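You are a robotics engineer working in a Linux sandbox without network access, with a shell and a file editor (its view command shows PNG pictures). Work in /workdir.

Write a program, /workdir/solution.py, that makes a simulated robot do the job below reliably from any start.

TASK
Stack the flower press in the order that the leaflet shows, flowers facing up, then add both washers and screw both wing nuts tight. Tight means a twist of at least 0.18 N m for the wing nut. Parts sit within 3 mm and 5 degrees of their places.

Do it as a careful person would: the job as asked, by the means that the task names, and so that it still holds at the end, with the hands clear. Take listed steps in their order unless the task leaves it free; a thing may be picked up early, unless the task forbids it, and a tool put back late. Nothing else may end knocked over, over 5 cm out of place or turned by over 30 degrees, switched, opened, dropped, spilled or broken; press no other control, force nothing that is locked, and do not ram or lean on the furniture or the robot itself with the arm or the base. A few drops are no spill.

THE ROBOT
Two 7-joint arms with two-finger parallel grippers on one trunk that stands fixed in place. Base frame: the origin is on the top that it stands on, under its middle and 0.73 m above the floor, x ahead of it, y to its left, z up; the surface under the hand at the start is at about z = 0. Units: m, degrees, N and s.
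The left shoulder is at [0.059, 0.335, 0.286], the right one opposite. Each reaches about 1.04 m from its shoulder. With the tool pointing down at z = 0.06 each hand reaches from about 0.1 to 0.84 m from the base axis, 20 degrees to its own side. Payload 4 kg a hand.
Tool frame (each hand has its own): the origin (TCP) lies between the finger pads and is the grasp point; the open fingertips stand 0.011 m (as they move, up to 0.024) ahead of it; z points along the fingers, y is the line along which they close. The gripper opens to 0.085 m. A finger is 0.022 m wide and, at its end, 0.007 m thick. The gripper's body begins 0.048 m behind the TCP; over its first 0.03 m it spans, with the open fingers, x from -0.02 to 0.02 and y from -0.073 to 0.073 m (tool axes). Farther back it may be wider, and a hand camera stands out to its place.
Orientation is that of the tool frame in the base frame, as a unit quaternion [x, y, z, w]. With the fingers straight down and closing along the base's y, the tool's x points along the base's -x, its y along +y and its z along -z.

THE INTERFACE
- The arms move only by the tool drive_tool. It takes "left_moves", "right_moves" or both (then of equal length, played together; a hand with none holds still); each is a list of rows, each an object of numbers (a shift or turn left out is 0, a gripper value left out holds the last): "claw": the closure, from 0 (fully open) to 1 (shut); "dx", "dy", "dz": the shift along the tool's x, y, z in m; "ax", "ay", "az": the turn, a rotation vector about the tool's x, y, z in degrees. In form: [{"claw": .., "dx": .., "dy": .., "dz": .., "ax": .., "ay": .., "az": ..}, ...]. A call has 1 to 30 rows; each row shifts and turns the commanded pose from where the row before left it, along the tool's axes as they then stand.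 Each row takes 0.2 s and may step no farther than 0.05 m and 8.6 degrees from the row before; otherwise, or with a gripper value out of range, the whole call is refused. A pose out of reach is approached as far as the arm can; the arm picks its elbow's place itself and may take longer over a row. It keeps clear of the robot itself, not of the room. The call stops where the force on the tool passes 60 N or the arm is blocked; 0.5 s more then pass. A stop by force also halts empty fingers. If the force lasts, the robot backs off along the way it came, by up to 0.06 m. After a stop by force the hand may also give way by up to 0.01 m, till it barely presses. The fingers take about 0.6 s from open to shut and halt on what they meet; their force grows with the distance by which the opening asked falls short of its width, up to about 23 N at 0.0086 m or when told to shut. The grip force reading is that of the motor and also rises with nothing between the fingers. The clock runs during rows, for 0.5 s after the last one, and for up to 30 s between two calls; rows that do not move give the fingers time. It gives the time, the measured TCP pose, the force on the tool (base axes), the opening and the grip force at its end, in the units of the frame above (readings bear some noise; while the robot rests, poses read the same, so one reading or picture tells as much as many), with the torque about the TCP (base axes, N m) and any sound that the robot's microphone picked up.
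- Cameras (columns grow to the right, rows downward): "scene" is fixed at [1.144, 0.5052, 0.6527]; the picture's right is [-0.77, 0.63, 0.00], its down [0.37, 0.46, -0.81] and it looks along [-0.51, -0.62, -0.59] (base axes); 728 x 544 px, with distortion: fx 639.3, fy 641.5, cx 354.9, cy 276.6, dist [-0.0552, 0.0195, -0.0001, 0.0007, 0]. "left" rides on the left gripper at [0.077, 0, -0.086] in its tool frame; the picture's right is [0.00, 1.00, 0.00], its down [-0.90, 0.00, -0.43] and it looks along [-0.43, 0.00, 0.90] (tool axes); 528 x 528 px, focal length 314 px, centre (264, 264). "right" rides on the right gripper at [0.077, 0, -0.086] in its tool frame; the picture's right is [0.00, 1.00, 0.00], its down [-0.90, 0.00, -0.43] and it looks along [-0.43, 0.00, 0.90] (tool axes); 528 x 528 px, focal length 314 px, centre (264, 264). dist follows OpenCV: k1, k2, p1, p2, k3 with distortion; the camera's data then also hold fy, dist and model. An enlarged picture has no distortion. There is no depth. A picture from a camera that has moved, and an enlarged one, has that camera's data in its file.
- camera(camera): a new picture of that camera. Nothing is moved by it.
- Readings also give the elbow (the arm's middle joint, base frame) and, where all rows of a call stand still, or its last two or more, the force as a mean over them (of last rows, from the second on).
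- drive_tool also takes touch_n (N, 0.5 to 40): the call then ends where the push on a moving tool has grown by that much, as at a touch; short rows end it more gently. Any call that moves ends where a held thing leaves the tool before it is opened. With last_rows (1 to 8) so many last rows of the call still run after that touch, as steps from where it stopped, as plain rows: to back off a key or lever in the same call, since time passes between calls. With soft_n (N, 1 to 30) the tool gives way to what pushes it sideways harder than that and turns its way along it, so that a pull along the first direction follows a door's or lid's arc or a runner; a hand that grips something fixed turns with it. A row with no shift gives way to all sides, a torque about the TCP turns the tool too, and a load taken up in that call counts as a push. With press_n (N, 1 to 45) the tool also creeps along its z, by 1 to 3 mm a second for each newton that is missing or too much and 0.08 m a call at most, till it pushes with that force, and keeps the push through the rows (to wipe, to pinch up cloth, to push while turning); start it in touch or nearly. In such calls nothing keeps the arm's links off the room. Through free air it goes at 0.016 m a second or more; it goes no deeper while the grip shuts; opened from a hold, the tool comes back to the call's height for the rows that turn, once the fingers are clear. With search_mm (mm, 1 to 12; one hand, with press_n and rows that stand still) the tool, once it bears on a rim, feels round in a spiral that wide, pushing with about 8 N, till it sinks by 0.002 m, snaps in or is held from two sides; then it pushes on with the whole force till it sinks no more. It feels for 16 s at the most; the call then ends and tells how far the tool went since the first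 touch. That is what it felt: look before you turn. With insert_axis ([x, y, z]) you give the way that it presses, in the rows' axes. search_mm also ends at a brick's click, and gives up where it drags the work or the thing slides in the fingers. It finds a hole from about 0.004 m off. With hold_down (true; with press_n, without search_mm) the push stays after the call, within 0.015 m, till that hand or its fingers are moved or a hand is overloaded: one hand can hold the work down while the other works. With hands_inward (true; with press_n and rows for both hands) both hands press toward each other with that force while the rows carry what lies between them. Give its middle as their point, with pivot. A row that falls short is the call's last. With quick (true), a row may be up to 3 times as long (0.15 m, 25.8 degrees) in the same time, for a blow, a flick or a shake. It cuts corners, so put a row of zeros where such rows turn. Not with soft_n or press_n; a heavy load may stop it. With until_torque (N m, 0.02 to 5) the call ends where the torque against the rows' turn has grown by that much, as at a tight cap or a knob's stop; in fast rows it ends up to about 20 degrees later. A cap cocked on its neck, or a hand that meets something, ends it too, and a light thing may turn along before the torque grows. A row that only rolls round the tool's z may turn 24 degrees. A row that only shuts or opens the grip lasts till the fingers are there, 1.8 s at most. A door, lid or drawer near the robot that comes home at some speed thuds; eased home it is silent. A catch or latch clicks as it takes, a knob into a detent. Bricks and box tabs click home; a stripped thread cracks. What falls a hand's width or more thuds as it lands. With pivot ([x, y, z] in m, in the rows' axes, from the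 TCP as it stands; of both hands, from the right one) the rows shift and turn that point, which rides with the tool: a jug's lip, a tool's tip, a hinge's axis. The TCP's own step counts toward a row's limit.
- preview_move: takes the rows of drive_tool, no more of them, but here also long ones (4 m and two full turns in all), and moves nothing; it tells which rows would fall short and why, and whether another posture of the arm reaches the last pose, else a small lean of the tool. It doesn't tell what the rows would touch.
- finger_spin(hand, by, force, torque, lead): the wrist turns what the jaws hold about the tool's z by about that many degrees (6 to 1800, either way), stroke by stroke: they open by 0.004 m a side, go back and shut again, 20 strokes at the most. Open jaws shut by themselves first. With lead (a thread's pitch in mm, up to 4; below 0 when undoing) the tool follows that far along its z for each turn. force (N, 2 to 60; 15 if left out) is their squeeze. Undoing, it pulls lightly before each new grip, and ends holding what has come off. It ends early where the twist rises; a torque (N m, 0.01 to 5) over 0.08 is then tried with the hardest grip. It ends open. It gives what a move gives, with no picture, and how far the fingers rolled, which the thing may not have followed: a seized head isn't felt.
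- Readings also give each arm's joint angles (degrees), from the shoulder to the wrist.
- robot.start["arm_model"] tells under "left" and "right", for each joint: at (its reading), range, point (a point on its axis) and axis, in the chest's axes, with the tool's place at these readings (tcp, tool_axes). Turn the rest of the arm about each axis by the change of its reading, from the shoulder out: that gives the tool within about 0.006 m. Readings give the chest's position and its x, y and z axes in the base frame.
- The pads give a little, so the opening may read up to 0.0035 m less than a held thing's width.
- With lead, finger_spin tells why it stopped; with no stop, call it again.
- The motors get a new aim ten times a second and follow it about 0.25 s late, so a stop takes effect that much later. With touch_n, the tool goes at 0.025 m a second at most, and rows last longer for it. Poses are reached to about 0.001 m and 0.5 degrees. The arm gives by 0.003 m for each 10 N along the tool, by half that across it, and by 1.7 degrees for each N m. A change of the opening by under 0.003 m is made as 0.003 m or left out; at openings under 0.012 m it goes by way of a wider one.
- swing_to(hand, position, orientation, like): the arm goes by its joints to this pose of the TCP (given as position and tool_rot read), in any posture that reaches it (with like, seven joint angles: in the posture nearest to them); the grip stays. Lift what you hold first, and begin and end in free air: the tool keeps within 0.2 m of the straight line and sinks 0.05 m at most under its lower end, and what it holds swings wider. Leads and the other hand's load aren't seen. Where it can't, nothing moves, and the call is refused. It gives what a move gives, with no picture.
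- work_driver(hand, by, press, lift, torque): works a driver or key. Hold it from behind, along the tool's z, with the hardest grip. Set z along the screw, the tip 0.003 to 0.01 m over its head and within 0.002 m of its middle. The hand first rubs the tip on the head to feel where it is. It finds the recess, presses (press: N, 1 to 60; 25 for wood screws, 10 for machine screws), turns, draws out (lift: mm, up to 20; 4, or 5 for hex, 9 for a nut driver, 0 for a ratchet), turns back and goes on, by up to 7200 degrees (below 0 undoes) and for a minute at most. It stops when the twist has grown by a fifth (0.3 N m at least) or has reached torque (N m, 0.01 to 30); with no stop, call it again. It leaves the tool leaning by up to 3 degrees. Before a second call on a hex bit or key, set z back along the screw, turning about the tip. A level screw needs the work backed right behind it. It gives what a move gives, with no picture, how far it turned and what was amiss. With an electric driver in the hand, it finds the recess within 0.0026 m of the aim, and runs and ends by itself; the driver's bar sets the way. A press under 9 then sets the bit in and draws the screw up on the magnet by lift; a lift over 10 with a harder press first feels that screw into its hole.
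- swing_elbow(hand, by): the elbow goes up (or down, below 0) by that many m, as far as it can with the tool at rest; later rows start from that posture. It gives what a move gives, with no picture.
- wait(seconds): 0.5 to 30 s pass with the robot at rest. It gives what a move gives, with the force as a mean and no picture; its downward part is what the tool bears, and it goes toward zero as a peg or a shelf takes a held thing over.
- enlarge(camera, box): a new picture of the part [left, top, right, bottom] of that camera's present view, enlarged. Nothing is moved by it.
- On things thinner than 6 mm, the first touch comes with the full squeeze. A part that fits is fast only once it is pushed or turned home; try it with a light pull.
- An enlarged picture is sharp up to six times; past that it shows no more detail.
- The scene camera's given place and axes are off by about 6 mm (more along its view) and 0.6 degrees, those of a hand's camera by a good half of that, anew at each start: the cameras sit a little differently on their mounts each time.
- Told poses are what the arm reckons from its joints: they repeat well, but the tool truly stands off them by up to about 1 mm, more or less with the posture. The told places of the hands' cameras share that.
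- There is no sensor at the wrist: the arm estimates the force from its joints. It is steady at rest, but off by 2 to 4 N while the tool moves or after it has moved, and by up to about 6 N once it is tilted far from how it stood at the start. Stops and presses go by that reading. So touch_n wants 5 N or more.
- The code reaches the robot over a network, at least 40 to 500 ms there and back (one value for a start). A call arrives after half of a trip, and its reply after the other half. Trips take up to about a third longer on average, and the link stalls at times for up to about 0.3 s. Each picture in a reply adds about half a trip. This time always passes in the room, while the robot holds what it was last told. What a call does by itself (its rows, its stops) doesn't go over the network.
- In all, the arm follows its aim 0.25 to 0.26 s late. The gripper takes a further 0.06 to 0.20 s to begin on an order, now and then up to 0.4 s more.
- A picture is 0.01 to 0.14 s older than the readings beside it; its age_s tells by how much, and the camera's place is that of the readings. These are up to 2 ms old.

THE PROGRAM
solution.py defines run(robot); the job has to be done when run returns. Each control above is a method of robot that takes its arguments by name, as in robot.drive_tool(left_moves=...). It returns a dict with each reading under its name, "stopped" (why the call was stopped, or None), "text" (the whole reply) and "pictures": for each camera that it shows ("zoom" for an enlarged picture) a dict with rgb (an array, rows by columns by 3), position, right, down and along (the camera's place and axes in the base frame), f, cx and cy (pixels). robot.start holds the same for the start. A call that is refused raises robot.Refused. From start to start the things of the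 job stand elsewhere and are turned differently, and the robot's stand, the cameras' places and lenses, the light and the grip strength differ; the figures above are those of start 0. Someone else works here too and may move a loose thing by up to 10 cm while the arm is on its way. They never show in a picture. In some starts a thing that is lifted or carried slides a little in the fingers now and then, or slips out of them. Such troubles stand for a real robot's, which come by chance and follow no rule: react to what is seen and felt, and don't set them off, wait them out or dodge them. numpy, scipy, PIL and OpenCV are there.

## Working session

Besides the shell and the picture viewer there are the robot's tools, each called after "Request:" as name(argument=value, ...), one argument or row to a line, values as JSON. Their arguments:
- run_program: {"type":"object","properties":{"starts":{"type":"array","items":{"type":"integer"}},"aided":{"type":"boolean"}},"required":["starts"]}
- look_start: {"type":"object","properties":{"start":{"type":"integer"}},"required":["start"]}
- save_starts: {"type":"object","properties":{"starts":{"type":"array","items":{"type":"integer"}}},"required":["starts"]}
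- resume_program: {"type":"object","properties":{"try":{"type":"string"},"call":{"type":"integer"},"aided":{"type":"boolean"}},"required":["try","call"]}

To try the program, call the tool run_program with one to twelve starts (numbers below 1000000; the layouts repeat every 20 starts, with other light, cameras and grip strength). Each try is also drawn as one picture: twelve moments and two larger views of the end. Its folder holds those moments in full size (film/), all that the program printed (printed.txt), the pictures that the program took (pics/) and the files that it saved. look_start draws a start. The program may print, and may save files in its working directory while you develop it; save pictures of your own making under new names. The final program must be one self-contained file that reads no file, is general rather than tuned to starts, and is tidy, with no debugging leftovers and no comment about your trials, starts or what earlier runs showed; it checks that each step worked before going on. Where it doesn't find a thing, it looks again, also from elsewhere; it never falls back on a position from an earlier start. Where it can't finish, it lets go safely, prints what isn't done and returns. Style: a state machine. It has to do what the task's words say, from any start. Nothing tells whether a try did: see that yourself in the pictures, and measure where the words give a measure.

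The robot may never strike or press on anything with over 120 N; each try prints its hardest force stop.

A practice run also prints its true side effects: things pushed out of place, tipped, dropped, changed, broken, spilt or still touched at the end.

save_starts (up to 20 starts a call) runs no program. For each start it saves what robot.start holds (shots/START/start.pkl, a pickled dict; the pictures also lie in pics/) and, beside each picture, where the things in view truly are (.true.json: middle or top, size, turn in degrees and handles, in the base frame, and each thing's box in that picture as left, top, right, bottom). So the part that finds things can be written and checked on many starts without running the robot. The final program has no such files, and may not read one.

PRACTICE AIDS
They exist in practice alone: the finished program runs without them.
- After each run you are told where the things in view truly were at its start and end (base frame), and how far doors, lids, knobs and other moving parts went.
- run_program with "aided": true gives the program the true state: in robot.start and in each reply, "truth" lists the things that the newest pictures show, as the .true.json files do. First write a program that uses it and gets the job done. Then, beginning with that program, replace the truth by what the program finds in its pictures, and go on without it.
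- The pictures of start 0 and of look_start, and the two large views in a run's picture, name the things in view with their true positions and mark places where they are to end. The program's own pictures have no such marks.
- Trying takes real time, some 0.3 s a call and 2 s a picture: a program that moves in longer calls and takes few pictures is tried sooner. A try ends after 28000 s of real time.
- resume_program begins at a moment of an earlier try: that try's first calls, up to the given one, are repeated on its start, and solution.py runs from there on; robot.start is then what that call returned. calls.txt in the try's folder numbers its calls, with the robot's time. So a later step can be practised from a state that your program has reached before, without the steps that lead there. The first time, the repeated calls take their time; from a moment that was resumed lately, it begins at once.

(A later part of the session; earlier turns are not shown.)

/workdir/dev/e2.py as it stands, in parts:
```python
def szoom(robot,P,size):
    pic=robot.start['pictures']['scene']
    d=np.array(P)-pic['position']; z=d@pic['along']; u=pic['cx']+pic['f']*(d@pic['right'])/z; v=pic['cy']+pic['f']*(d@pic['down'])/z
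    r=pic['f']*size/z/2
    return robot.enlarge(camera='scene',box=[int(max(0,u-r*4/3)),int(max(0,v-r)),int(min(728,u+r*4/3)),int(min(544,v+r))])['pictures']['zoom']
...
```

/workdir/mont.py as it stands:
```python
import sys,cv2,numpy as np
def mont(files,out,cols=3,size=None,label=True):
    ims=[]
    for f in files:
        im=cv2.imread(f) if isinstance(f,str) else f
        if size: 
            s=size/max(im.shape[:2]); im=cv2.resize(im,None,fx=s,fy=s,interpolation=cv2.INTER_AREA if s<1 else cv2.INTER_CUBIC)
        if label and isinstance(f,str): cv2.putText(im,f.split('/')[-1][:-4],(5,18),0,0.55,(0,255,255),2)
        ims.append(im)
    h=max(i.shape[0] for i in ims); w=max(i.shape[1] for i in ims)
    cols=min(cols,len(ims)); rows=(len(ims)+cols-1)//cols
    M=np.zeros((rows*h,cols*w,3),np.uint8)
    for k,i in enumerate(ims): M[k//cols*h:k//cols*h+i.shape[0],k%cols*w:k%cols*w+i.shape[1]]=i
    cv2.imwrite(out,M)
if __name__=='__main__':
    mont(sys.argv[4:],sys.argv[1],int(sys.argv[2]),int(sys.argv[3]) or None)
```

View /workdir/v/a.png

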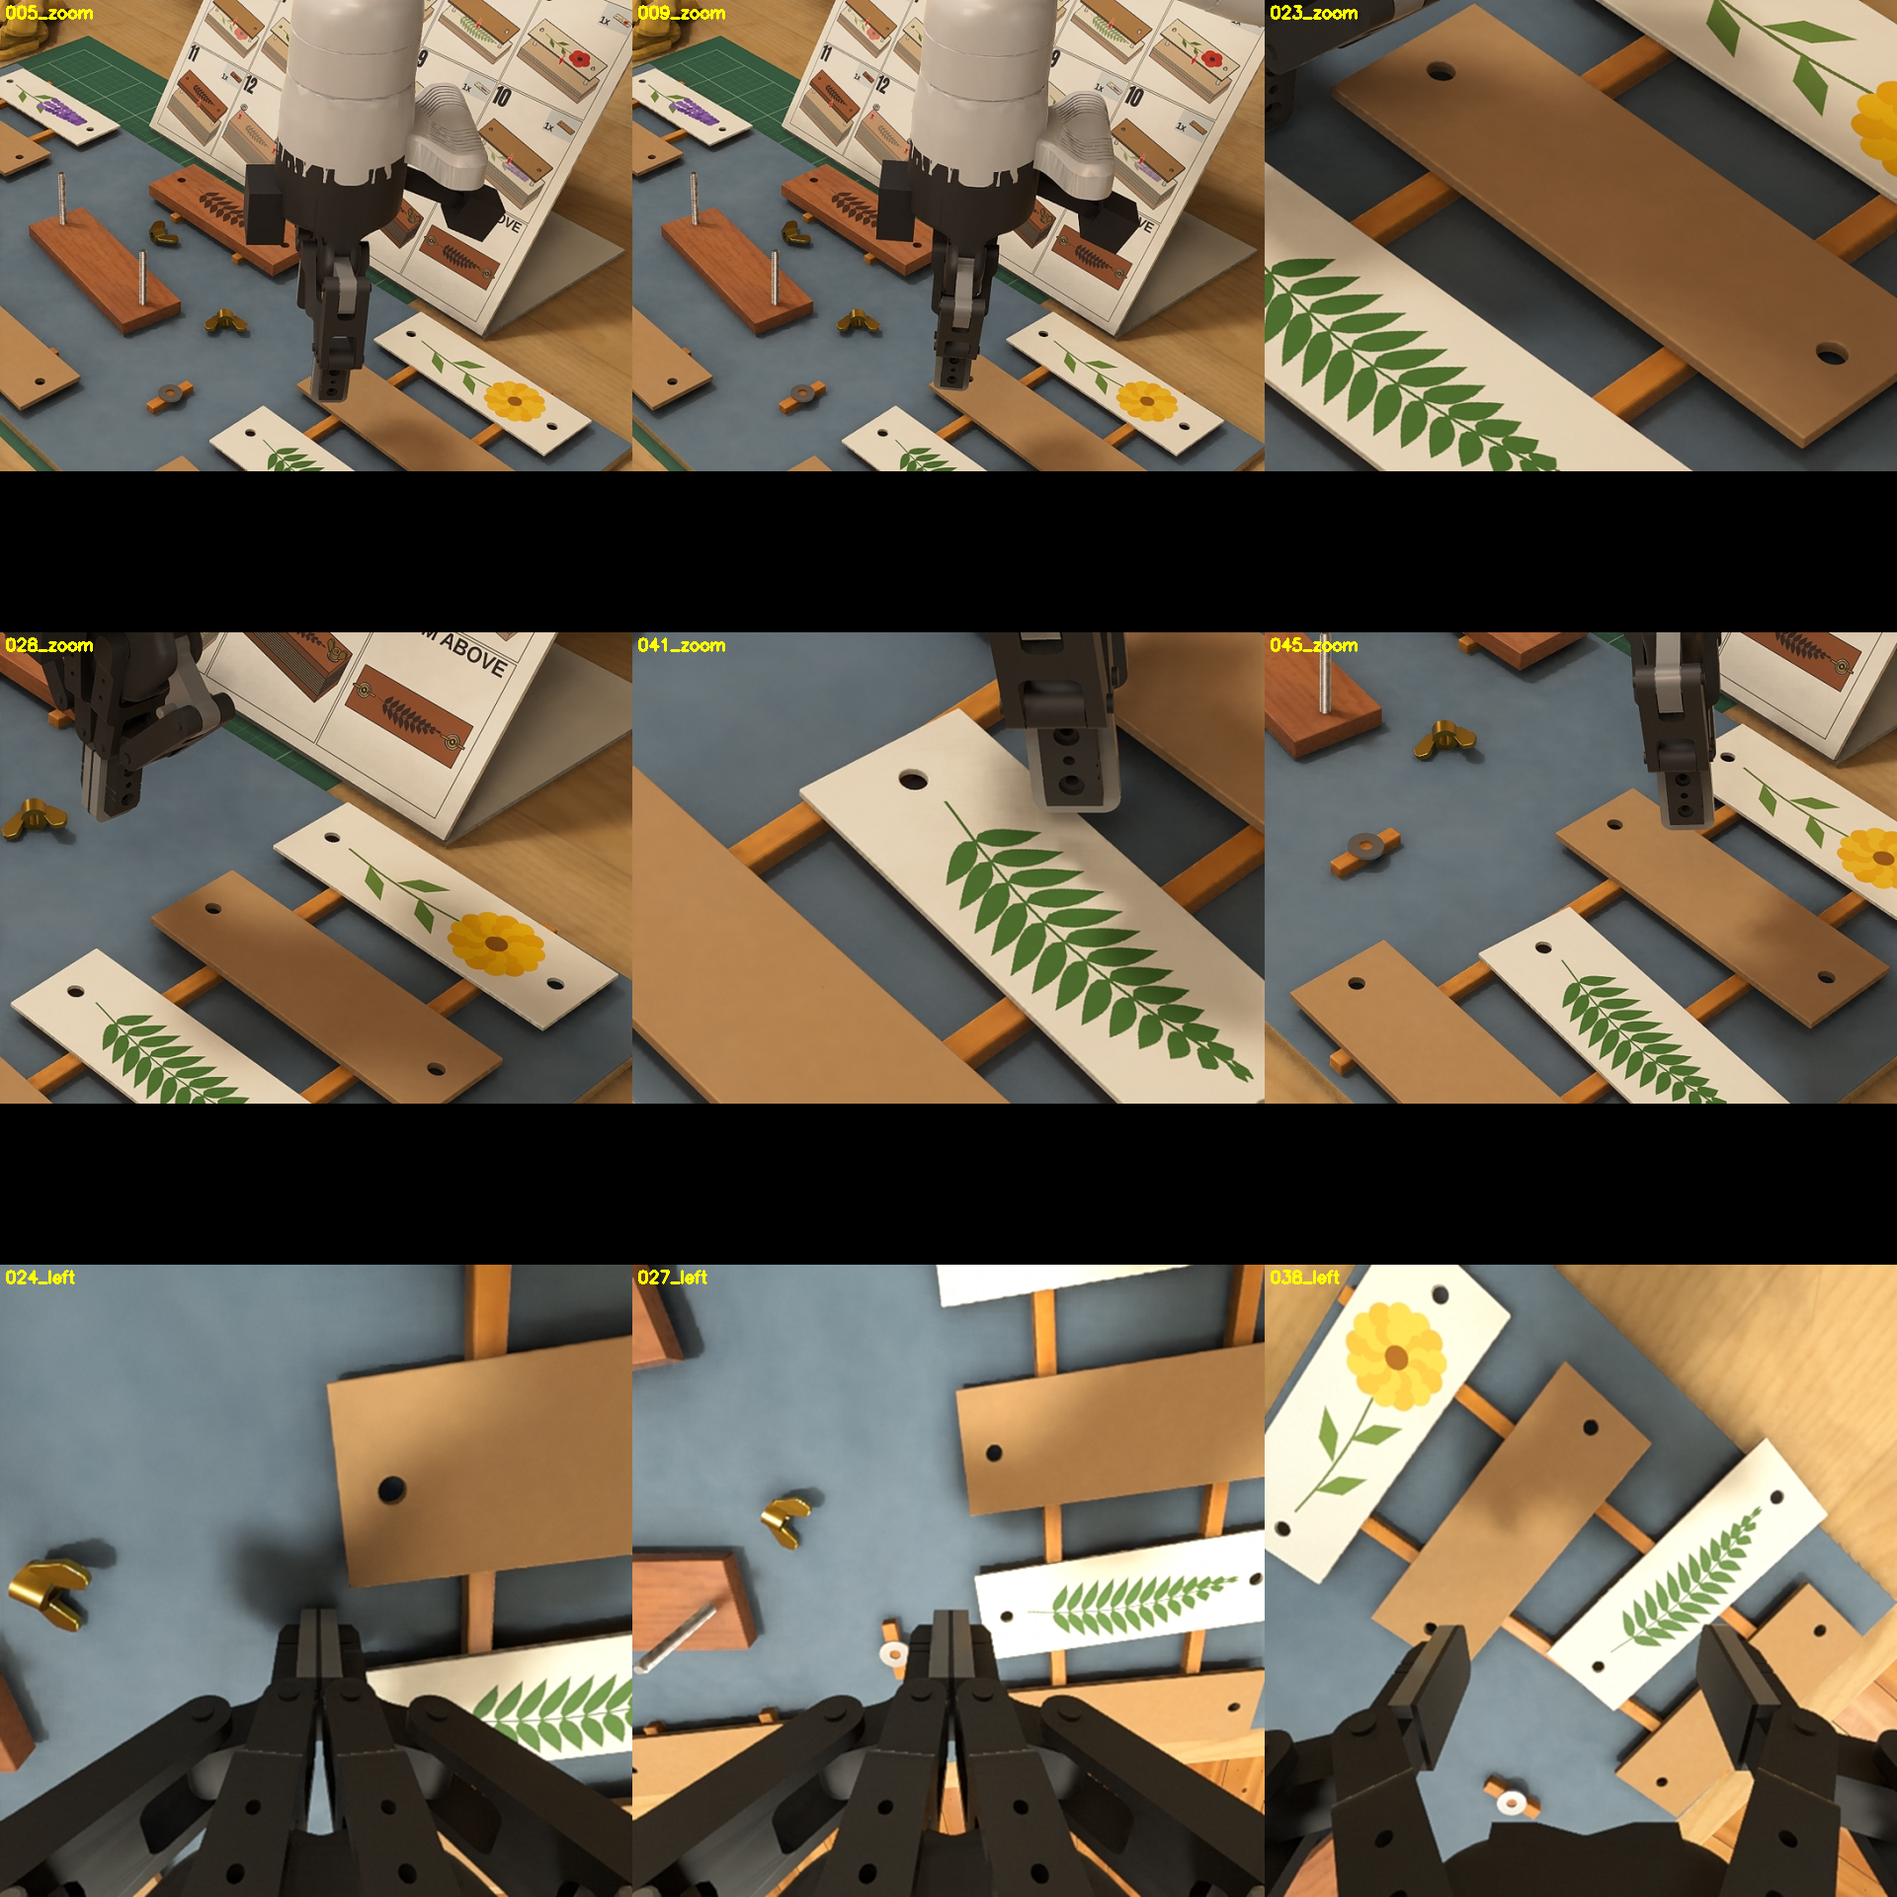

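```bash
cd /workdir; cat > dev/p1_geometry.py <<'E'
"""Assemble a flower press with a two-armed robot.

The leaflet gives the order of the sheets. Each sheet, the lid and the washers are
threaded onto the two bolts of the base; each wing nut is stood up, set on its bolt
and turned until it is tight. The file holds, in this order: geometry, vision, the
arms, and the state machine that does the job.
"""
import itertools
from dataclasses import dataclass

import cv2
import numpy as np
from scipy.optimize import least_squares, linear_sum_assignment
from scipy.spatial.transform import Rotation

# Sizes of the kit (m).
PLATE_SIZE = (0.160, 0.055)
HOLE_X = 0.066
HOLE_RADIUS = 0.0038
FLOWERS = ("fern", "poppy", "marigold", "lavender")
THICKNESS = {"base": 0.012, "lid": 0.012, "spacer": 0.004, **dict.fromkeys(FLOWERS, 0.0025)}
BOARD_SIZE = (0.76, 0.33)
BOARD_Z = 0.008
RAIL_Z = 0.015
BOLT_TOP_Z = 0.074
BOLT_RADIUS = 0.003
BOLT_FLAT_RADIUS = 0.002
BOLT_CHAMFER = 0.0015
WASHER_RADIUS = 0.009
WASHER_BORE = 0.0033
WASHER_THICKNESS = 0.0016
HUB_RADIUS = 0.0067
HUB_HEIGHT = 0.009
WING_OUTLINE = 0.001 * np.array([(6.7, 1.5), (9.2, 2.2), (16.5, 10.5), (16.9, 12.0), (16.2, 16.0),
                                 (14.9, 17.9), (13.0, 18.6), (9.7, 18.0), (8.6, 16.8), (5.2, 9.0)])
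LEAFLET_WIDTH = 0.42
LEAFLET_HEIGHT = 0.265
LEAFLET_SLOPE = np.radians(62.0)

UP = np.array([0.0, 0.0, 1.0])


class Setback(Exception):
    """A step did not work out; the state machine decides how to go on."""


# ---------------------------------------------------------------- geometry

def unit(v):
    return v / np.maximum(np.linalg.norm(v, axis=-1, keepdims=True), 1e-12)


def wrap(angle, period=360.0):
    return (angle + period / 2) % period - period / 2


def heading(angle):
    """Level unit vector at an angle (degrees) from the base's x."""
    a = np.radians(angle)
    return np.stack([np.cos(a), np.sin(a), np.zeros_like(a)], axis=-1)


def bearing(v):
    return float(np.degrees(np.arctan2(v[1], v[0])))


def at_height(point, z):
    return np.array([point[0], point[1], z])


def gap(a, b):
    """Level distance between two points."""
    return float(np.hypot(a[0] - b[0], a[1] - b[1]))


def rigid(rotation, origin):
    frame = np.eye(4)
    frame[:3, :3], frame[:3, 3] = rotation, origin
    return frame


def level_frame(origin, yaw):
    return rigid(Rotation.from_euler("z", yaw, degrees=True).as_matrix(), origin)


def nudge(step):
    """Frame for a small shift (m) and rotation vector (radians)."""
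    return rigid(cv2.Rodrigues(np.array(step[3:6], float))[0], step[:3])


def apply(frame, points):
    return np.asarray(points) @ frame[:3, :3].T + frame[:3, 3]


def invert(frame):
    return rigid(frame[:3, :3].T, -frame[:3, :3].T @ frame[:3, 3])


def tilt_of(frame):
    return float(np.degrees(np.arccos(np.clip(frame[2, 2], -1, 1))))


def box_corners(xs, ys, zs):
    return np.array(list(itertools.product(xs, ys, zs)))


def ring(radius, count, z=0.0):
    """Points on a circle about the z axis, and their outward normals."""
    normals = heading(np.arange(count) * 360.0 / count)
    return normals * radius + z * UP, normals


def fingertip_reach(opening):
    """How far the fingertips stand ahead of the TCP; they swing forward as they close."""
    return float(np.interp(opening, [0.0, 0.017, 0.034, 0.055, 0.07, 0.085],
                           [0.0240, 0.0238, 0.0227, 0.0196, 0.0160, 0.0110]))


E
cat > dev/p2_vision.py <<'E'
# ---------------------------------------------------------------- vision

class View:
    """A picture with the camera that took it. `mount` corrects the camera's told place."""

    def __init__(self, picture, mount=None):
        axes = np.column_stack([picture["right"], picture["down"], picture["along"]])
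        self.told = rigid(Rotation.from_matrix(axes).as_matrix(), picture["position"])
        self.mount = np.eye(4) if mount is None else mount
        self.focal = np.array([picture["f"], picture.get("fy", picture["f"])], float)
        self.centre = np.array([picture["cx"], picture["cy"]], float)
        self.dist = picture.get("dist")
        self.rgb = cv2.GaussianBlur(np.asarray(picture["rgb"], np.float32), (0, 0), 0.7)
        self.size = np.array(self.rgb.shape[1::-1])
        self.clear = np.ones(self.rgb.shape[:2], np.float32)
        self.tool = None

    @property
    def frame(self):
        return self.told @ self.mount

    def project(self, points):
        local = apply(invert(self.frame), points)
        flat = local[..., :2] / np.maximum(local[..., 2:], 1e-3)
        if self.dist is not None:
            r2 = np.minimum((flat ** 2).sum(-1, keepdims=True), 1.0)
            flat = flat * (1 + self.dist[0] * r2 + self.dist[1] * r2 ** 2)
        return flat * self.focal + self.centre

    def pixels_per_metre(self, point):
        return self.focal[0] / max(apply(invert(self.frame), point)[2], 0.02)

    def hide(self, corners):
        """Leave out of all searches what lies behind the convex body with these corners."""
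        outline = np.clip(self.project(corners), -2e4, 2e4).astype(np.int32)
        cv2.fillConvexPoly(self.clear, cv2.convexHull(outline), 0.0)

    def sample(self, pixels):
        """Colours at a 2-D array of pixel places, and whether each place is in clear view."""
        places = np.clip(pixels - 0.5, -1e4, 1e4).astype(np.float32)
        colours = cv2.remap(self.rgb, places, None, cv2.INTER_LINEAR, borderMode=cv2.BORDER_REPLICATE)
        return colours, cv2.remap(self.clear, places, None, cv2.INTER_LINEAR) > 0.99

    def sees(self, points):
        return self.sample(self.project(np.atleast_2d(points))[None])[1][0]


class Patch:
    """A picture redrawn to scale on a rectangle in the xy plane of a frame."""

    def __init__(self, view, frame, size, pitch):
        self.frame, self.pitch = frame, pitch
        counts = [int(round(s / pitch / 2)) for s in size]
        self.x, self.y = np.meshgrid(*[np.arange(-n, n + 1) * pitch for n in counts])
        self.points = apply(frame, np.stack([self.x, self.y, 0 * self.x], -1))
        self.rgb, self.seen = view.sample(view.project(self.points))

    def colour(self, where=True):
        chosen = self.seen & where
        return np.median(self.rgb[chosen], axis=0) if chosen.any() else np.zeros(3)


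def log_colour(rgb):
    return np.log(rgb + 12.0)


def warmth(rgb):
    """Higher on paper, card and wood than on the blue board."""
    return log_colour(rgb) @ np.float32([1.0, 0.0, -0.6])


def blueness(rgb):
    return log_colour(rgb) @ np.float32([0.0, -1.0, 1.0])


def shifted(image, dx, dy):
    """The image as seen from a place dx, dy pixels farther on."""
    return cv2.warpAffine(image, np.float32([[1, 0, -dx], [0, 1, -dy]]), image.shape[1::-1])


def best_peaks(score, floor, spacing, most):
    """Rows and columns of the highest separate peaks of a score map."""
    score = score.copy()
    for _ in range(most):
        row, column = np.unravel_index(np.argmax(score), score.shape)
        if score[row, column] < floor:
            return
        yield row, column
        cv2.circle(score, (int(column), int(row)), int(spacing), -1e9, -1)


def find_rectangles(patch, feature, size, contrast, floor, most):
    """Rectangles inside which the feature is higher: (score, centre, yaw), best first."""
    rows, columns = patch.seen.shape
    side = int(np.hypot(rows, columns)) + 2
    length, width = size[0] / patch.pitch, size[1] / patch.pitch
    layers = np.dstack([feature(patch.rgb), patch.seen]).astype(np.float32)
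    best = np.full((rows, columns), -1.0, np.float32)
    best_angle = np.zeros((rows, columns))
    for angle in np.arange(0.0, 180.0, 2.0):
        turn = cv2.getRotationMatrix2D(((columns - 1) / 2, (rows - 1) / 2), angle, 1.0)
        turn[:, 2] += (side - columns) / 2, (side - rows) / 2
        turned = cv2.warpAffine(layers, turn, (side, side))
        sides = []
        for dx, dy, span, offset in ((0, 1, (int(length), 1), width / 2), (1, 0, (1, int(width)), length / 2)):
            ahead, behind = shifted(turned, 2 * dx, 2 * dy), shifted(turned, -2 * dx, -2 * dy)
            rise = (ahead[..., 0] - behind[..., 0]) * (ahead[..., 1] * behind[..., 1] > 0.99)
            rise = cv2.blur(np.clip(rise / contrast, -1, 1), span)
            sides += [shifted(rise, -offset * dx, -offset * dy), -shifted(rise, offset * dx, offset * dy)]
        score = 0.3 * (sides[0] + sides[1]) + 0.2 * (sides[2] + sides[3])
        score = cv2.warpAffine(score, turn, (columns, rows), flags=cv2.INTER_LINEAR | cv2.WARP_INVERSE_MAP)
        best_angle[score > best] = angle
        best = np.maximum(best, score)
    yaw = bearing(patch.frame[:3, 0])
    return [(float(best[peak]), patch.points[peak], yaw + best_angle[peak])
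            for peak in best_peaks(best, floor, width / 3, most)]


def match_edges(view, points, normals, reach, feature=None):
    """Look along each outline normal for the edge.

    With a feature, the edge is its steepest outward fall; without, the innermost strong
    change of colour. Gives the edge pixels, the normals in the picture and which were found.
    """
    pixels = view.project(points)
    tangents = unit(view.project(points + 1e-4 * normals[1]) - pixels)
    across = tangents[:, ::-1] * [1, -1]
    outward = view.project(points + 1e-4 * normals[0]) - pixels
    across *= np.where((across * outward).sum(-1, keepdims=True) < 0, -1, 1)
    scale = view.pixels_per_metre(points.mean(0))
    span = int(max(reach * scale, 2.0) * 2) + 2
    steps = np.arange(-span, span + 1) / 2
    line = pixels[:, None] + steps[None, :, None] * across[:, None]
    looks = [view.sample(line + side * tangents[:, None]) for side in (-1.5, 0.0, 1.5)]
    colours = np.mean([look[0] for look in looks], axis=0)
    if feature is None:
        strength = np.linalg.norm(colours[:, 2:] - colours[:, :-2], axis=-1) / (colours.mean((1, 2))[:, None] + 20)
    else:
        values = feature(colours)
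        strength = values[:, :-2] - values[:, 2:]
    inner = strength[:, 1:-1]
    crest = (inner >= strength[:, :-2]) & (inner > strength[:, 2:]) & (inner > 0.035)
    crest &= inner >= (0.45 if feature is None else 0.999) * (inner * crest).max(1, keepdims=True)
    index = crest.argmax(1) + 1
    before, here, after = (strength[np.arange(len(points)), index + k] for k in (-1, 0, 1))
    offset = steps[index + 1] + 0.25 * (after - before) / np.maximum(2 * here - before - after, 1e-6)
    seen = looks[1][1].all(1)
    return pixels + offset[:, None] * across, across, crest.any(1) & seen, seen


def fit_outline(views, outline, frame, spread, reaches, feature=None):
    """Move a frame until the outline that rides on it lies on the edges in the pictures.

    `outline` is (points, outward normals, tangents) in the frame; `spread` says how far the
    frame may be off along and about its own axes. Gives the frame and, for each outline
    point, 1 where an edge bears it out, 0 where none does and NaN where it is out of sight.
    """
    points, directions = outline[0], np.array(outline[1:])
    spread, step = np.asarray(spread, float), np.zeros(6)

    def misses(scaled, matches):
        placed = apply(frame @ nudge(scaled * spread), points)
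        return [((view.project(placed) - edge) * across).sum(-1)
                for view, (edge, across, _, _) in zip(views, matches)]

    for reach in reaches:
        now = frame @ nudge(step * spread)
        matches = [match_edges(view, apply(now, points), directions @ now[:3, :3].T, reach, feature)
                   for view in views]
        slack = [max(0.5, reach * view.pixels_per_metre(now[:3, 3]) / 5) for view in views]

        def residuals(scaled):
            parts = [(miss / s)[match[2]] for miss, s, match in zip(misses(scaled, matches), slack, matches)]
            errors = np.concatenate(parts)
            return np.concatenate([np.sign(errors) * np.sqrt(np.log1p(errors ** 2)), scaled])

        step = least_squares(residuals, step, diff_step=None, max_nfev=15).x
    borne = [match[2] & (np.abs(miss) < 2.5 * s) for miss, s, match in zip(misses(step, matches), slack, matches)]
    seen = np.any([match[3] for match in matches], axis=0)
    return frame @ nudge(step * spread), np.where(seen, np.any(borne, axis=0), np.nan)


def flat_outline(points, normals):
    return points, normals, np.cross(UP, normals)


def plate_outline(holes):
    """Edge of a plate's top face, with or without the rims of its holes."""
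    x, y = PLATE_SIZE[0] / 2, PLATE_SIZE[1] / 2
    pairs = [((t, s * y, 0), (0, s, 0)) for s in (1, -1) for t in np.linspace(-x + 0.003, x - 0.003, 36)]
    pairs += [((s * x, t, 0), (s, 0, 0)) for s in (1, -1) for t in np.linspace(-y + 0.003, y - 0.003, 14)]
    if holes:
        rim, outward = ring(HOLE_RADIUS, 20)
        pairs += [(p + (s * HOLE_X, 0, 0), -n) for s in (1, -1) for p, n in zip(rim, outward)]
    return flat_outline(*np.array(pairs, float).transpose(1, 0, 2))


def share(support):
    """Share of the outline in sight that edges bear out; 0 if too little is in sight."""
    return float(np.nanmean(support)) if np.isfinite(support).mean() > 0.35 else 0.0


def flower_tints(rgb, paper):
    """Masks of the pixels that have each flower's colour, given the colour of the paper."""
    red, green, blue = np.moveaxis(log_colour(rgb) - log_colour(paper), -1, 0)
    return {"fern": (green - red > 0.07) & (green - blue > 0.15),
            "poppy": (red - green > 0.45) & (np.abs(green - blue) < 0.5 * (red - green)),
            "marigold": (green - blue > 0.45) & (red > green) & (red - green < 0.45 * (green - blue)),
            "lavender": (blue - green > 0.18) & (red > green)}


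@dataclass
class Plate:
    """A plate-shaped part. Its frame lies in the top face, x toward the head of its print."""
    kind: str
    frame: np.ndarray
    support: float = 1.0

    @property
    def centre(self):
        return self.frame[:3, 3]

    @property
    def yaw(self):
        return bearing(self.frame[:3, 0])

    def overlaps(self, other, margin=0.0):
        boxes = [(tuple(p.centre[:2] * 1000), tuple(np.add(PLATE_SIZE, margin) * 1000), p.yaw) for p in (self, other)]
        return cv2.rotatedRectangleIntersection(*boxes)[0] != cv2.INTERSECT_NONE


def name_plate(view, frame, board_colour):
    """Tell from its colours which part lies in the frame: (kind, +1 or -1 for the head's end)."""
    patch = Patch(view, frame, (0.150, 0.047), 0.001)
    middle = patch.seen & (np.abs(patch.x) < 0.056)
    if middle.sum() < 1500:
        return None, 1
    ground = patch.colour((np.abs(patch.y) > 0.019) | (np.abs(patch.x) > 0.056))
    red, green, blue = log_colour(ground) - log_colour(board_colour)
    if red - blue < 0.18 or red < 0.1:
        return None, 1
    if red - blue < 0.72:
        tints = {kind: mask & middle for kind, mask in flower_tints(patch.rgb, ground).items()}
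        kind = max(FLOWERS, key=lambda k: tints[k].sum() * (0.3 if k == "fern" else 1.0))
        if tints[kind].sum() < 150:
            return None, 1
        print_mask = tints[kind]
    else:
        light = warmth(patch.rgb)
        border = np.maximum(light[2:6].mean(0), light[-6:-2].mean(0))
        print_mask = middle & (np.abs(patch.y) < 0.016) & (light < np.minimum(light[2:6].mean(0), light[-6:-2].mean(0)) - 0.25)
        reddish = (red - green) > 0.52
        kind = "spacer" if not reddish else "lid" if print_mask.sum() > 0.07 * middle.sum() else "base"
        if kind != "lid":
            return kind, 1
    lead = patch.x[print_mask].mean()
    return kind, (1 if (lead > 0) != (kind in ("fern", "lid")) else -1)


def find_plates(view, frame, size, board_colour, pitch=0.0015):
    """All plates that lie about level in a region of the picture."""
    patch = Patch(view, frame, size, pitch)
    plates = []
    for score, centre, yaw in find_rectangles(patch, warmth, PLATE_SIZE, 0.3, 0.55, 14):
        kind, end = name_plate(view, level_frame(centre, yaw), board_colour)
        if kind:
            plates.append(Plate(kind, level_frame(centre, yaw + 90 * (1 - end)), score))
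    return plates


def find_board(view, centre=(0.5, -0.05), size=(1.1, 1.3)):
    """Frame of the blue board, x along it and y toward the robot, and its colour."""
    patch = Patch(view, level_frame((*centre, BOARD_Z), 0.0), size, 0.005)
    found = find_rectangles(patch, blueness, BOARD_SIZE, 0.12, 0.4, 1)
    if not found:
        raise Setback("the board is not in sight")
    _, middle, yaw = found[0]
    return level_frame(middle, yaw if heading(yaw + 90) @ middle < 0 else yaw + 180)


def board_colour_in(view, board):
    patch = Patch(view, board, np.subtract(BOARD_SIZE, 0.04), 0.004)
    if patch.seen.sum() < 50:
        raise Setback("the board is not in sight")
    tone = warmth(patch.rgb) - 0.4 * log_colour(patch.rgb).mean(-1)
    return patch.colour(tone < np.percentile(tone[patch.seen], 35))


E
cat > dev/lib.py <<'E'
import json,sys,glob,pickle,time,os
_d=os.path.dirname(os.path.abspath(__file__))
for _f in sorted(glob.glob(_d+'/p[0-9]*.py')): exec(compile(open(_f).read(),_f,'exec'))
np.set_printoptions(precision=4,suppress=True,linewidth=170)
sys.path.insert(0,_d+'/..')
from mont import mont
def load(f):
    d=json.load(open(f[:-4]+'.json')); d={k:(np.array(v) if isinstance(v,list) else v) for k,v in d.items()}
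    d['rgb']=cv2.imread(f)[:,:,::-1].copy(); return d
def bgr(a): return np.clip(a,0,255).astype(np.uint8)[:,:,::-1].copy()
def draw(im,view,pts,col=(0,255,0),r=1):
    for u in view.project(np.asarray(pts)): 
        if abs(u).max()<5000: cv2.circle(im,(int((u[0]-.5)*16),int((u[1]-.5)*16)),r*16,col,-1,cv2.LINE_AA,4)
def things(i):
    th={}
    for c in ['scene','left','right']:
        for x in json.load(open(f'shots/{i}/pics/000_{c}.true.json'))['things']: th[(x['name'],tuple(x.get('centre',[0])))]=x
    return list(th.values())
STARTS=sorted(int(f.split('/')[1]) for f in glob.glob('shots/*/start.pkl'))
E
cat > t.py <<'E'
import sys; sys.path.insert(0,'dev')
from lib import *
for i in STARTS:
    s=pickle.load(open(f'shots/{i}/start.pkl','rb')); v=View(s['pictures']['scene']); th=things(i)
    t=time.time(); b=find_board(v); t1=time.time(); bc=board_colour_in(v,b)
    P=find_plates(v,level_frame(at_height(b[:3,3],0.02),bearing(b[:3,0])),(0.82,0.39),bc)
    out=[]
    for p in P:
        x=min(th,key=lambda x:gap(x['centre'],p.centre)); d=gap(x['centre'],p.centre)
        pa=Patch(v,p.frame,(0.15,0.047),0.001); g=log_colour(pa.colour((abs(pa.y)>0.019)|(abs(pa.x)>0.056)))-log_colour(bc)
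        ok=p.kind in x['name'] and d<0.03 and (p.kind in('base','spacer') or abs(wrap(p.yaw-x['yaw']))<10)
        if not ok or p.kind in('base','lid','fern') or len(out)==0: out.append('%s%s %.2f(%.2f %.2f)%s'%('' if ok else 'BAD:',p.kind,p.support,g[0]-g[2],g[0]-g[1],'' if ok else ' %s %.0f %.0f'%(x['name'],d*1000,wrap(p.yaw-x['yaw']))))
    print(i,b[:2,3].round(3),round(bearing(b[:3,0])),bc.round(),len(P),'%.1f %.1f'%(t1-t,time.time()-t1),'; '.join(out))
E
python3 t.py
```

```text
0 [ 0.605 -0.155] 90 [ 96. 105. 109.] 11 0.3 0.9 spacer 0.93(0.83 0.38); base 0.85(1.11 0.59); fern 0.83(0.34 0.17); BAD:base 0.65(1.10 0.58) press lid 33 2
1 [0.55  0.055] 136 [123. 150. 173.] 11 0.3 0.9 base 0.97(1.03 0.56); BAD:lid 0.96(1.08 0.57) press lid 2 -180; BAD:fern 0.78(0.31 0.18) fern blotter 2 180
2 [ 0.485 -0.085] 90 [156. 174. 195.] 4 0.3 0.9 spacer 0.78(0.73 0.32); BAD:base 0.75(1.10 0.53) press lid 18 0; BAD:base 0.56(1.04 0.54) press lid 18 0
3 [ 0.63 -0.16] 90 [103. 121. 133.] 14 0.3 1.0 base 0.96(1.07 0.58); BAD:fern 0.87(0.33 0.17) fern blotter 7 178; BAD:lid 0.79(1.13 0.60) press lid 1 178; lid 0.71(1.11 0.59); BAD:lid 0.64(1.08 0.59) press lid 21 -180; base 0.57(1.00 0.56)
4 [0.48  0.055] 136 [ 96. 114. 128.] 14 0.3 0.9 spacer 0.94(0.84 0.38); base 0.87(1.15 0.61); BAD:fern 0.80(0.35 0.18) fern blotter 5 180; BAD:base 0.75(1.13 0.59) press lid 10 179; BAD:fern 0.62(0.70 0.69) poppy blotter 42 -179; BAD:base 0.62(1.14 0.61) press base 71 83; BAD:lavender 0.59(0.36 0.19) lavender blotter 42 0
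5 [0.475 0.   ] 136 [ 90. 100. 111.] 13 0.3 0.9 base 0.97(1.03 0.56); BAD:base 0.97(1.19 0.61) press lid 13 179; BAD:fern 0.59(0.21 0.10) fern blotter 10 180; BAD:base 0.59(0.89 0.87) poppy blotter 25 177; BAD:spacer 0.56(0.86 0.49) press base 25 -177
6 [0.435 0.025] 134 [111. 128. 137.] 14 0.3 0.9 spacer 0.93(0.79 0.36); base 0.81(1.06 0.56); BAD:base 0.69(1.01 0.55) press lid 19 -1; BAD:lavender 0.59(0.27 0.18) lavender blotter 35 0; BAD:base 0.59(0.74 0.52) cardboard spacer 63 95; BAD:fern 0.58(0.20 0.12) fern blotter 6 180; BAD:base 0.56(0.80 0.78) poppy blotter 36 1; BAD:spacer 0.55(0.80 0.38) cardboard spacer 37 0
7 [ 0.485 -0.02 ] 134 [ 96. 108. 122.] 13 0.3 0.9 base 0.98(1.05 0.57); BAD:base 0.92(1.09 0.58) press lid 4 -1; BAD:fern 0.84(0.30 0.15) fern blotter 14 180; BAD:base 0.59(0.85 0.84) poppy blotter 35 179; base 0.55(1.00 0.54)
8 [0.56 0.07] 136 [103. 120. 129.] 12 0.3 0.9 base 0.98(1.07 0.58); BAD:base 0.96(1.11 0.58) press lid 15 179; fern 0.75(0.26 0.14); BAD:base 0.58(0.82 0.81) poppy blotter 31 -179
9 [0.515 0.095] 136 [100. 119. 140.] 14 0.3 0.9 spacer 0.94(0.82 0.38); base 0.87(1.09 0.59); BAD:fern 0.79(0.34 0.17) fern blotter 5 180; BAD:base 0.76(1.10 0.58) press lid 11 179; BAD:lavender 0.62(0.34 0.19) lavender blotter 36 0; BAD:base 0.61(0.78 0.77) poppy blotter 35 -179; BAD:base 0.57(0.80 0.52) cardboard spacer 63 93
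10 [ 0.475 -0.025] 136 [133. 143. 150.] 7 0.3 0.9 spacer 0.93(0.78 0.34); base 0.89(1.12 0.58); BAD:base 0.81(1.13 0.58) press lid 19 179
11 [ 0.475 -0.015] 136 [100. 116. 130.] 14 0.3 0.9 spacer 0.94(0.79 0.36); base 0.93(1.12 0.60); BAD:base 0.79(1.10 0.58) press lid 10 179; BAD:fern 0.73(0.28 0.14) fern blotter 3 180; BAD:base 0.57(0.85 0.82) poppy blotter 37 -179; BAD:spacer 0.57(0.73 0.39) cardboard spacer 65 93
12 [0.48  0.055] 134 [114. 130. 134.] 12 0.3 0.9 base 0.99(1.13 0.59); BAD:base 0.97(1.17 0.60) press lid 2 -1; fern 0.79(0.28 0.15); base 0.56(1.12 0.59)
14 [ 0.48 -0.02] 134 [101. 118. 132.] 14 0.3 0.9 spacer 0.95(0.84 0.38); base 0.94(1.14 0.60); BAD:fern 0.82(0.32 0.16) fern blotter 8 180; BAD:base 0.77(1.12 0.59) press lid 9 -1; BAD:base 0.62(0.74 0.74) poppy blotter 32 179
15 [0.52 0.06] 136 [129. 153. 177.] 11 0.3 0.8 base 0.97(1.07 0.57); BAD:base 0.95(1.10 0.58) press lid 26 1; BAD:spacer 0.87(0.76 0.36) cardboard spacer 31 -179; BAD:spacer 0.82(0.77 0.36) cardboard spacer 31 -180; BAD:fern 0.67(0.29 0.16) fern blotter 32 2; BAD:marigold 0.58(0.30 0.16) marigold blotter 31 0
16 [0.405 0.05 ] 136 [121. 144. 156.] 12 0.3 0.9 base 0.99(1.12 0.59); BAD:lid 0.98(1.06 0.57) press lid 8 -179; fern 0.76(0.26 0.16); base 0.56(1.13 0.60)
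17 [0.43  0.025] 136 [ 92. 110. 123.] 12 0.3 0.9 spacer 0.95(0.84 0.38); base 0.93(1.13 0.60); BAD:base 0.79(1.12 0.59) press lid 17 -0; BAD:fern 0.75(0.35 0.17) fern blotter 12 180; BAD:base 0.59(0.72 0.71) poppy blotter 26 -179
18 [ 0.515 -0.015] 136 [113. 132. 142.] 14 0.3 1.0 BAD:spacer 0.96(0.80 0.36) cardboard spacer 30 -180; BAD:lid 0.95(1.12 0.59) press lid 26 179; BAD:spacer 0.90(0.76 0.35) cardboard spacer 36 -179; BAD:base 0.90(1.00 0.54) press base 32 -180; BAD:spacer 0.86(0.80 0.36) cardboard spacer 46 -180; BAD:fern 0.71(0.24 0.15) fern blotter 41 180; BAD:lid 0.65(1.09 0.58) lavender blotter 34 176; BAD:spacer 0.61(0.81 0.34) lavender blotter 59 178; BAD:base 0.59(0.81 0.78) poppy blotter 54 -179; BAD:marigold 0.58(0.37 0.18) marigold blotter 51 0; BAD:spacer 0.56(0.92 0.49) press base 25 -178
19 [ 0.395 -0.025] 136 [ 93. 106. 112.] 14 0.3 1.0 spacer 0.94(0.83 0.37); base 0.85(1.14 0.60); BAD:fern 0.75(0.34 0.17) fern blotter 16 180; BAD:base 0.68(1.07 0.58) press lid 20 -180; BAD:fern 0.61(0.70 0.69) poppy blotter 39 -179; BAD:lavender 0.60(0.32 0.20) lavender blotter 41 0; BAD:spacer 0.58(0.79 0.44) cardboard spacer 67 93
20 [ 0.635 -0.165] 90 [102. 120. 134.] 13 0.3 1.1 base 0.96(1.10 0.58); BAD:base 0.86(1.10 0.58) press lid 8 0; BAD:fern 0.77(0.31 0.16) fern blotter 19 -179; BAD:lavender 0.59(0.31 0.19) lavender blotter 47 -1; BAD:fern 0.57(0.72 0.72) poppy blotter 45 178
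21 [0.56 0.06] 134 [ 96. 106. 111.] 13 0.3 1.0 spacer 0.97(0.79 0.35); BAD:spacer 0.89(0.86 0.49) press base 13 -1; BAD:lid 0.83(1.00 0.54) press lid 7 -180; BAD:lavender 0.58(0.25 0.21) lavender blotter 48 0; BAD:spacer 0.57(0.81 0.38) cardboard spacer 48 0; BAD:spacer 0.56(0.80 0.37) cardboard spacer 50 1
22 [ 0.485 -0.11 ] 90 [100. 125. 151.] 14 0.3 1.0 spacer 0.93(0.84 0.38); fern 0.87(0.37 0.18); base 0.82(1.11 0.60); BAD:spacer 0.63(0.77 0.43) lavender blotter 72 86; base 0.59(1.06 0.55); BAD:base 0.57(1.13 0.60) press lid 7 -4; BAD:base 0.56(1.09 0.57) lavender blotter 9 174; BAD:base 0.55(0.73 0.54) cardboard spacer 59 94
23 [ 0.635 -0.145] 90 [ 96. 125. 153.] 12 0.3 0.9 base 0.99(1.12 0.60); fern 0.89(0.41 0.23); BAD:base 0.84(1.15 0.61) press lid 8 -2; BAD:base 0.66(1.10 0.60) press lid 33 0
33 [ 0.435 -0.03 ] 134 [ 95. 107. 110.] 12 0.3 1.0 lavender 0.92(0.36 0.18); base 0.83(1.05 0.57); BAD:base 0.65(1.04 0.56) press lid 25 -1; BAD:fern 0.64(0.30 0.14) fern blotter 17 180; base 0.56(1.09 0.58); BAD:lavender 0.56(0.27 0.22) lavender blotter 33 0
36 [0.41  0.055] 136 [106. 121. 135.] 14 0.3 1.1 spacer 0.95(0.82 0.37); base 0.94(1.20 0.61); BAD:lid 0.87(1.11 0.58) press lid 3 179; fern 0.67(0.22 0.12); BAD:fern 0.62(0.71 0.74) poppy blotter 30 -179; BAD:lavender 0.56(0.31 0.16) lavender blotter 32 0; BAD:spacer 0.56(0.87 0.35) press lid 46 -1
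40 [ 0.635 -0.13 ] 90 [ 83.  96. 109.] 13 0.3 1.0 base 0.99(1.08 0.59); lid 0.97(1.16 0.61); fern 0.87(0.35 0.16); BAD:base 0.57(1.07 0.59) press base 40 -2; base 0.55(1.01 0.56)
1002 [ 0.48  -0.085] 90 [110. 135. 160.] 12 0.3 0.9 base 0.98(1.07 0.59); fern 0.87(0.38 0.20); BAD:base 0.84(1.12 0.60) press lid 18 0; BAD:base 0.63(1.11 0.58) press lid 1 -2; BAD:spacer 0.59(0.96 0.46) press base 20 -1
```

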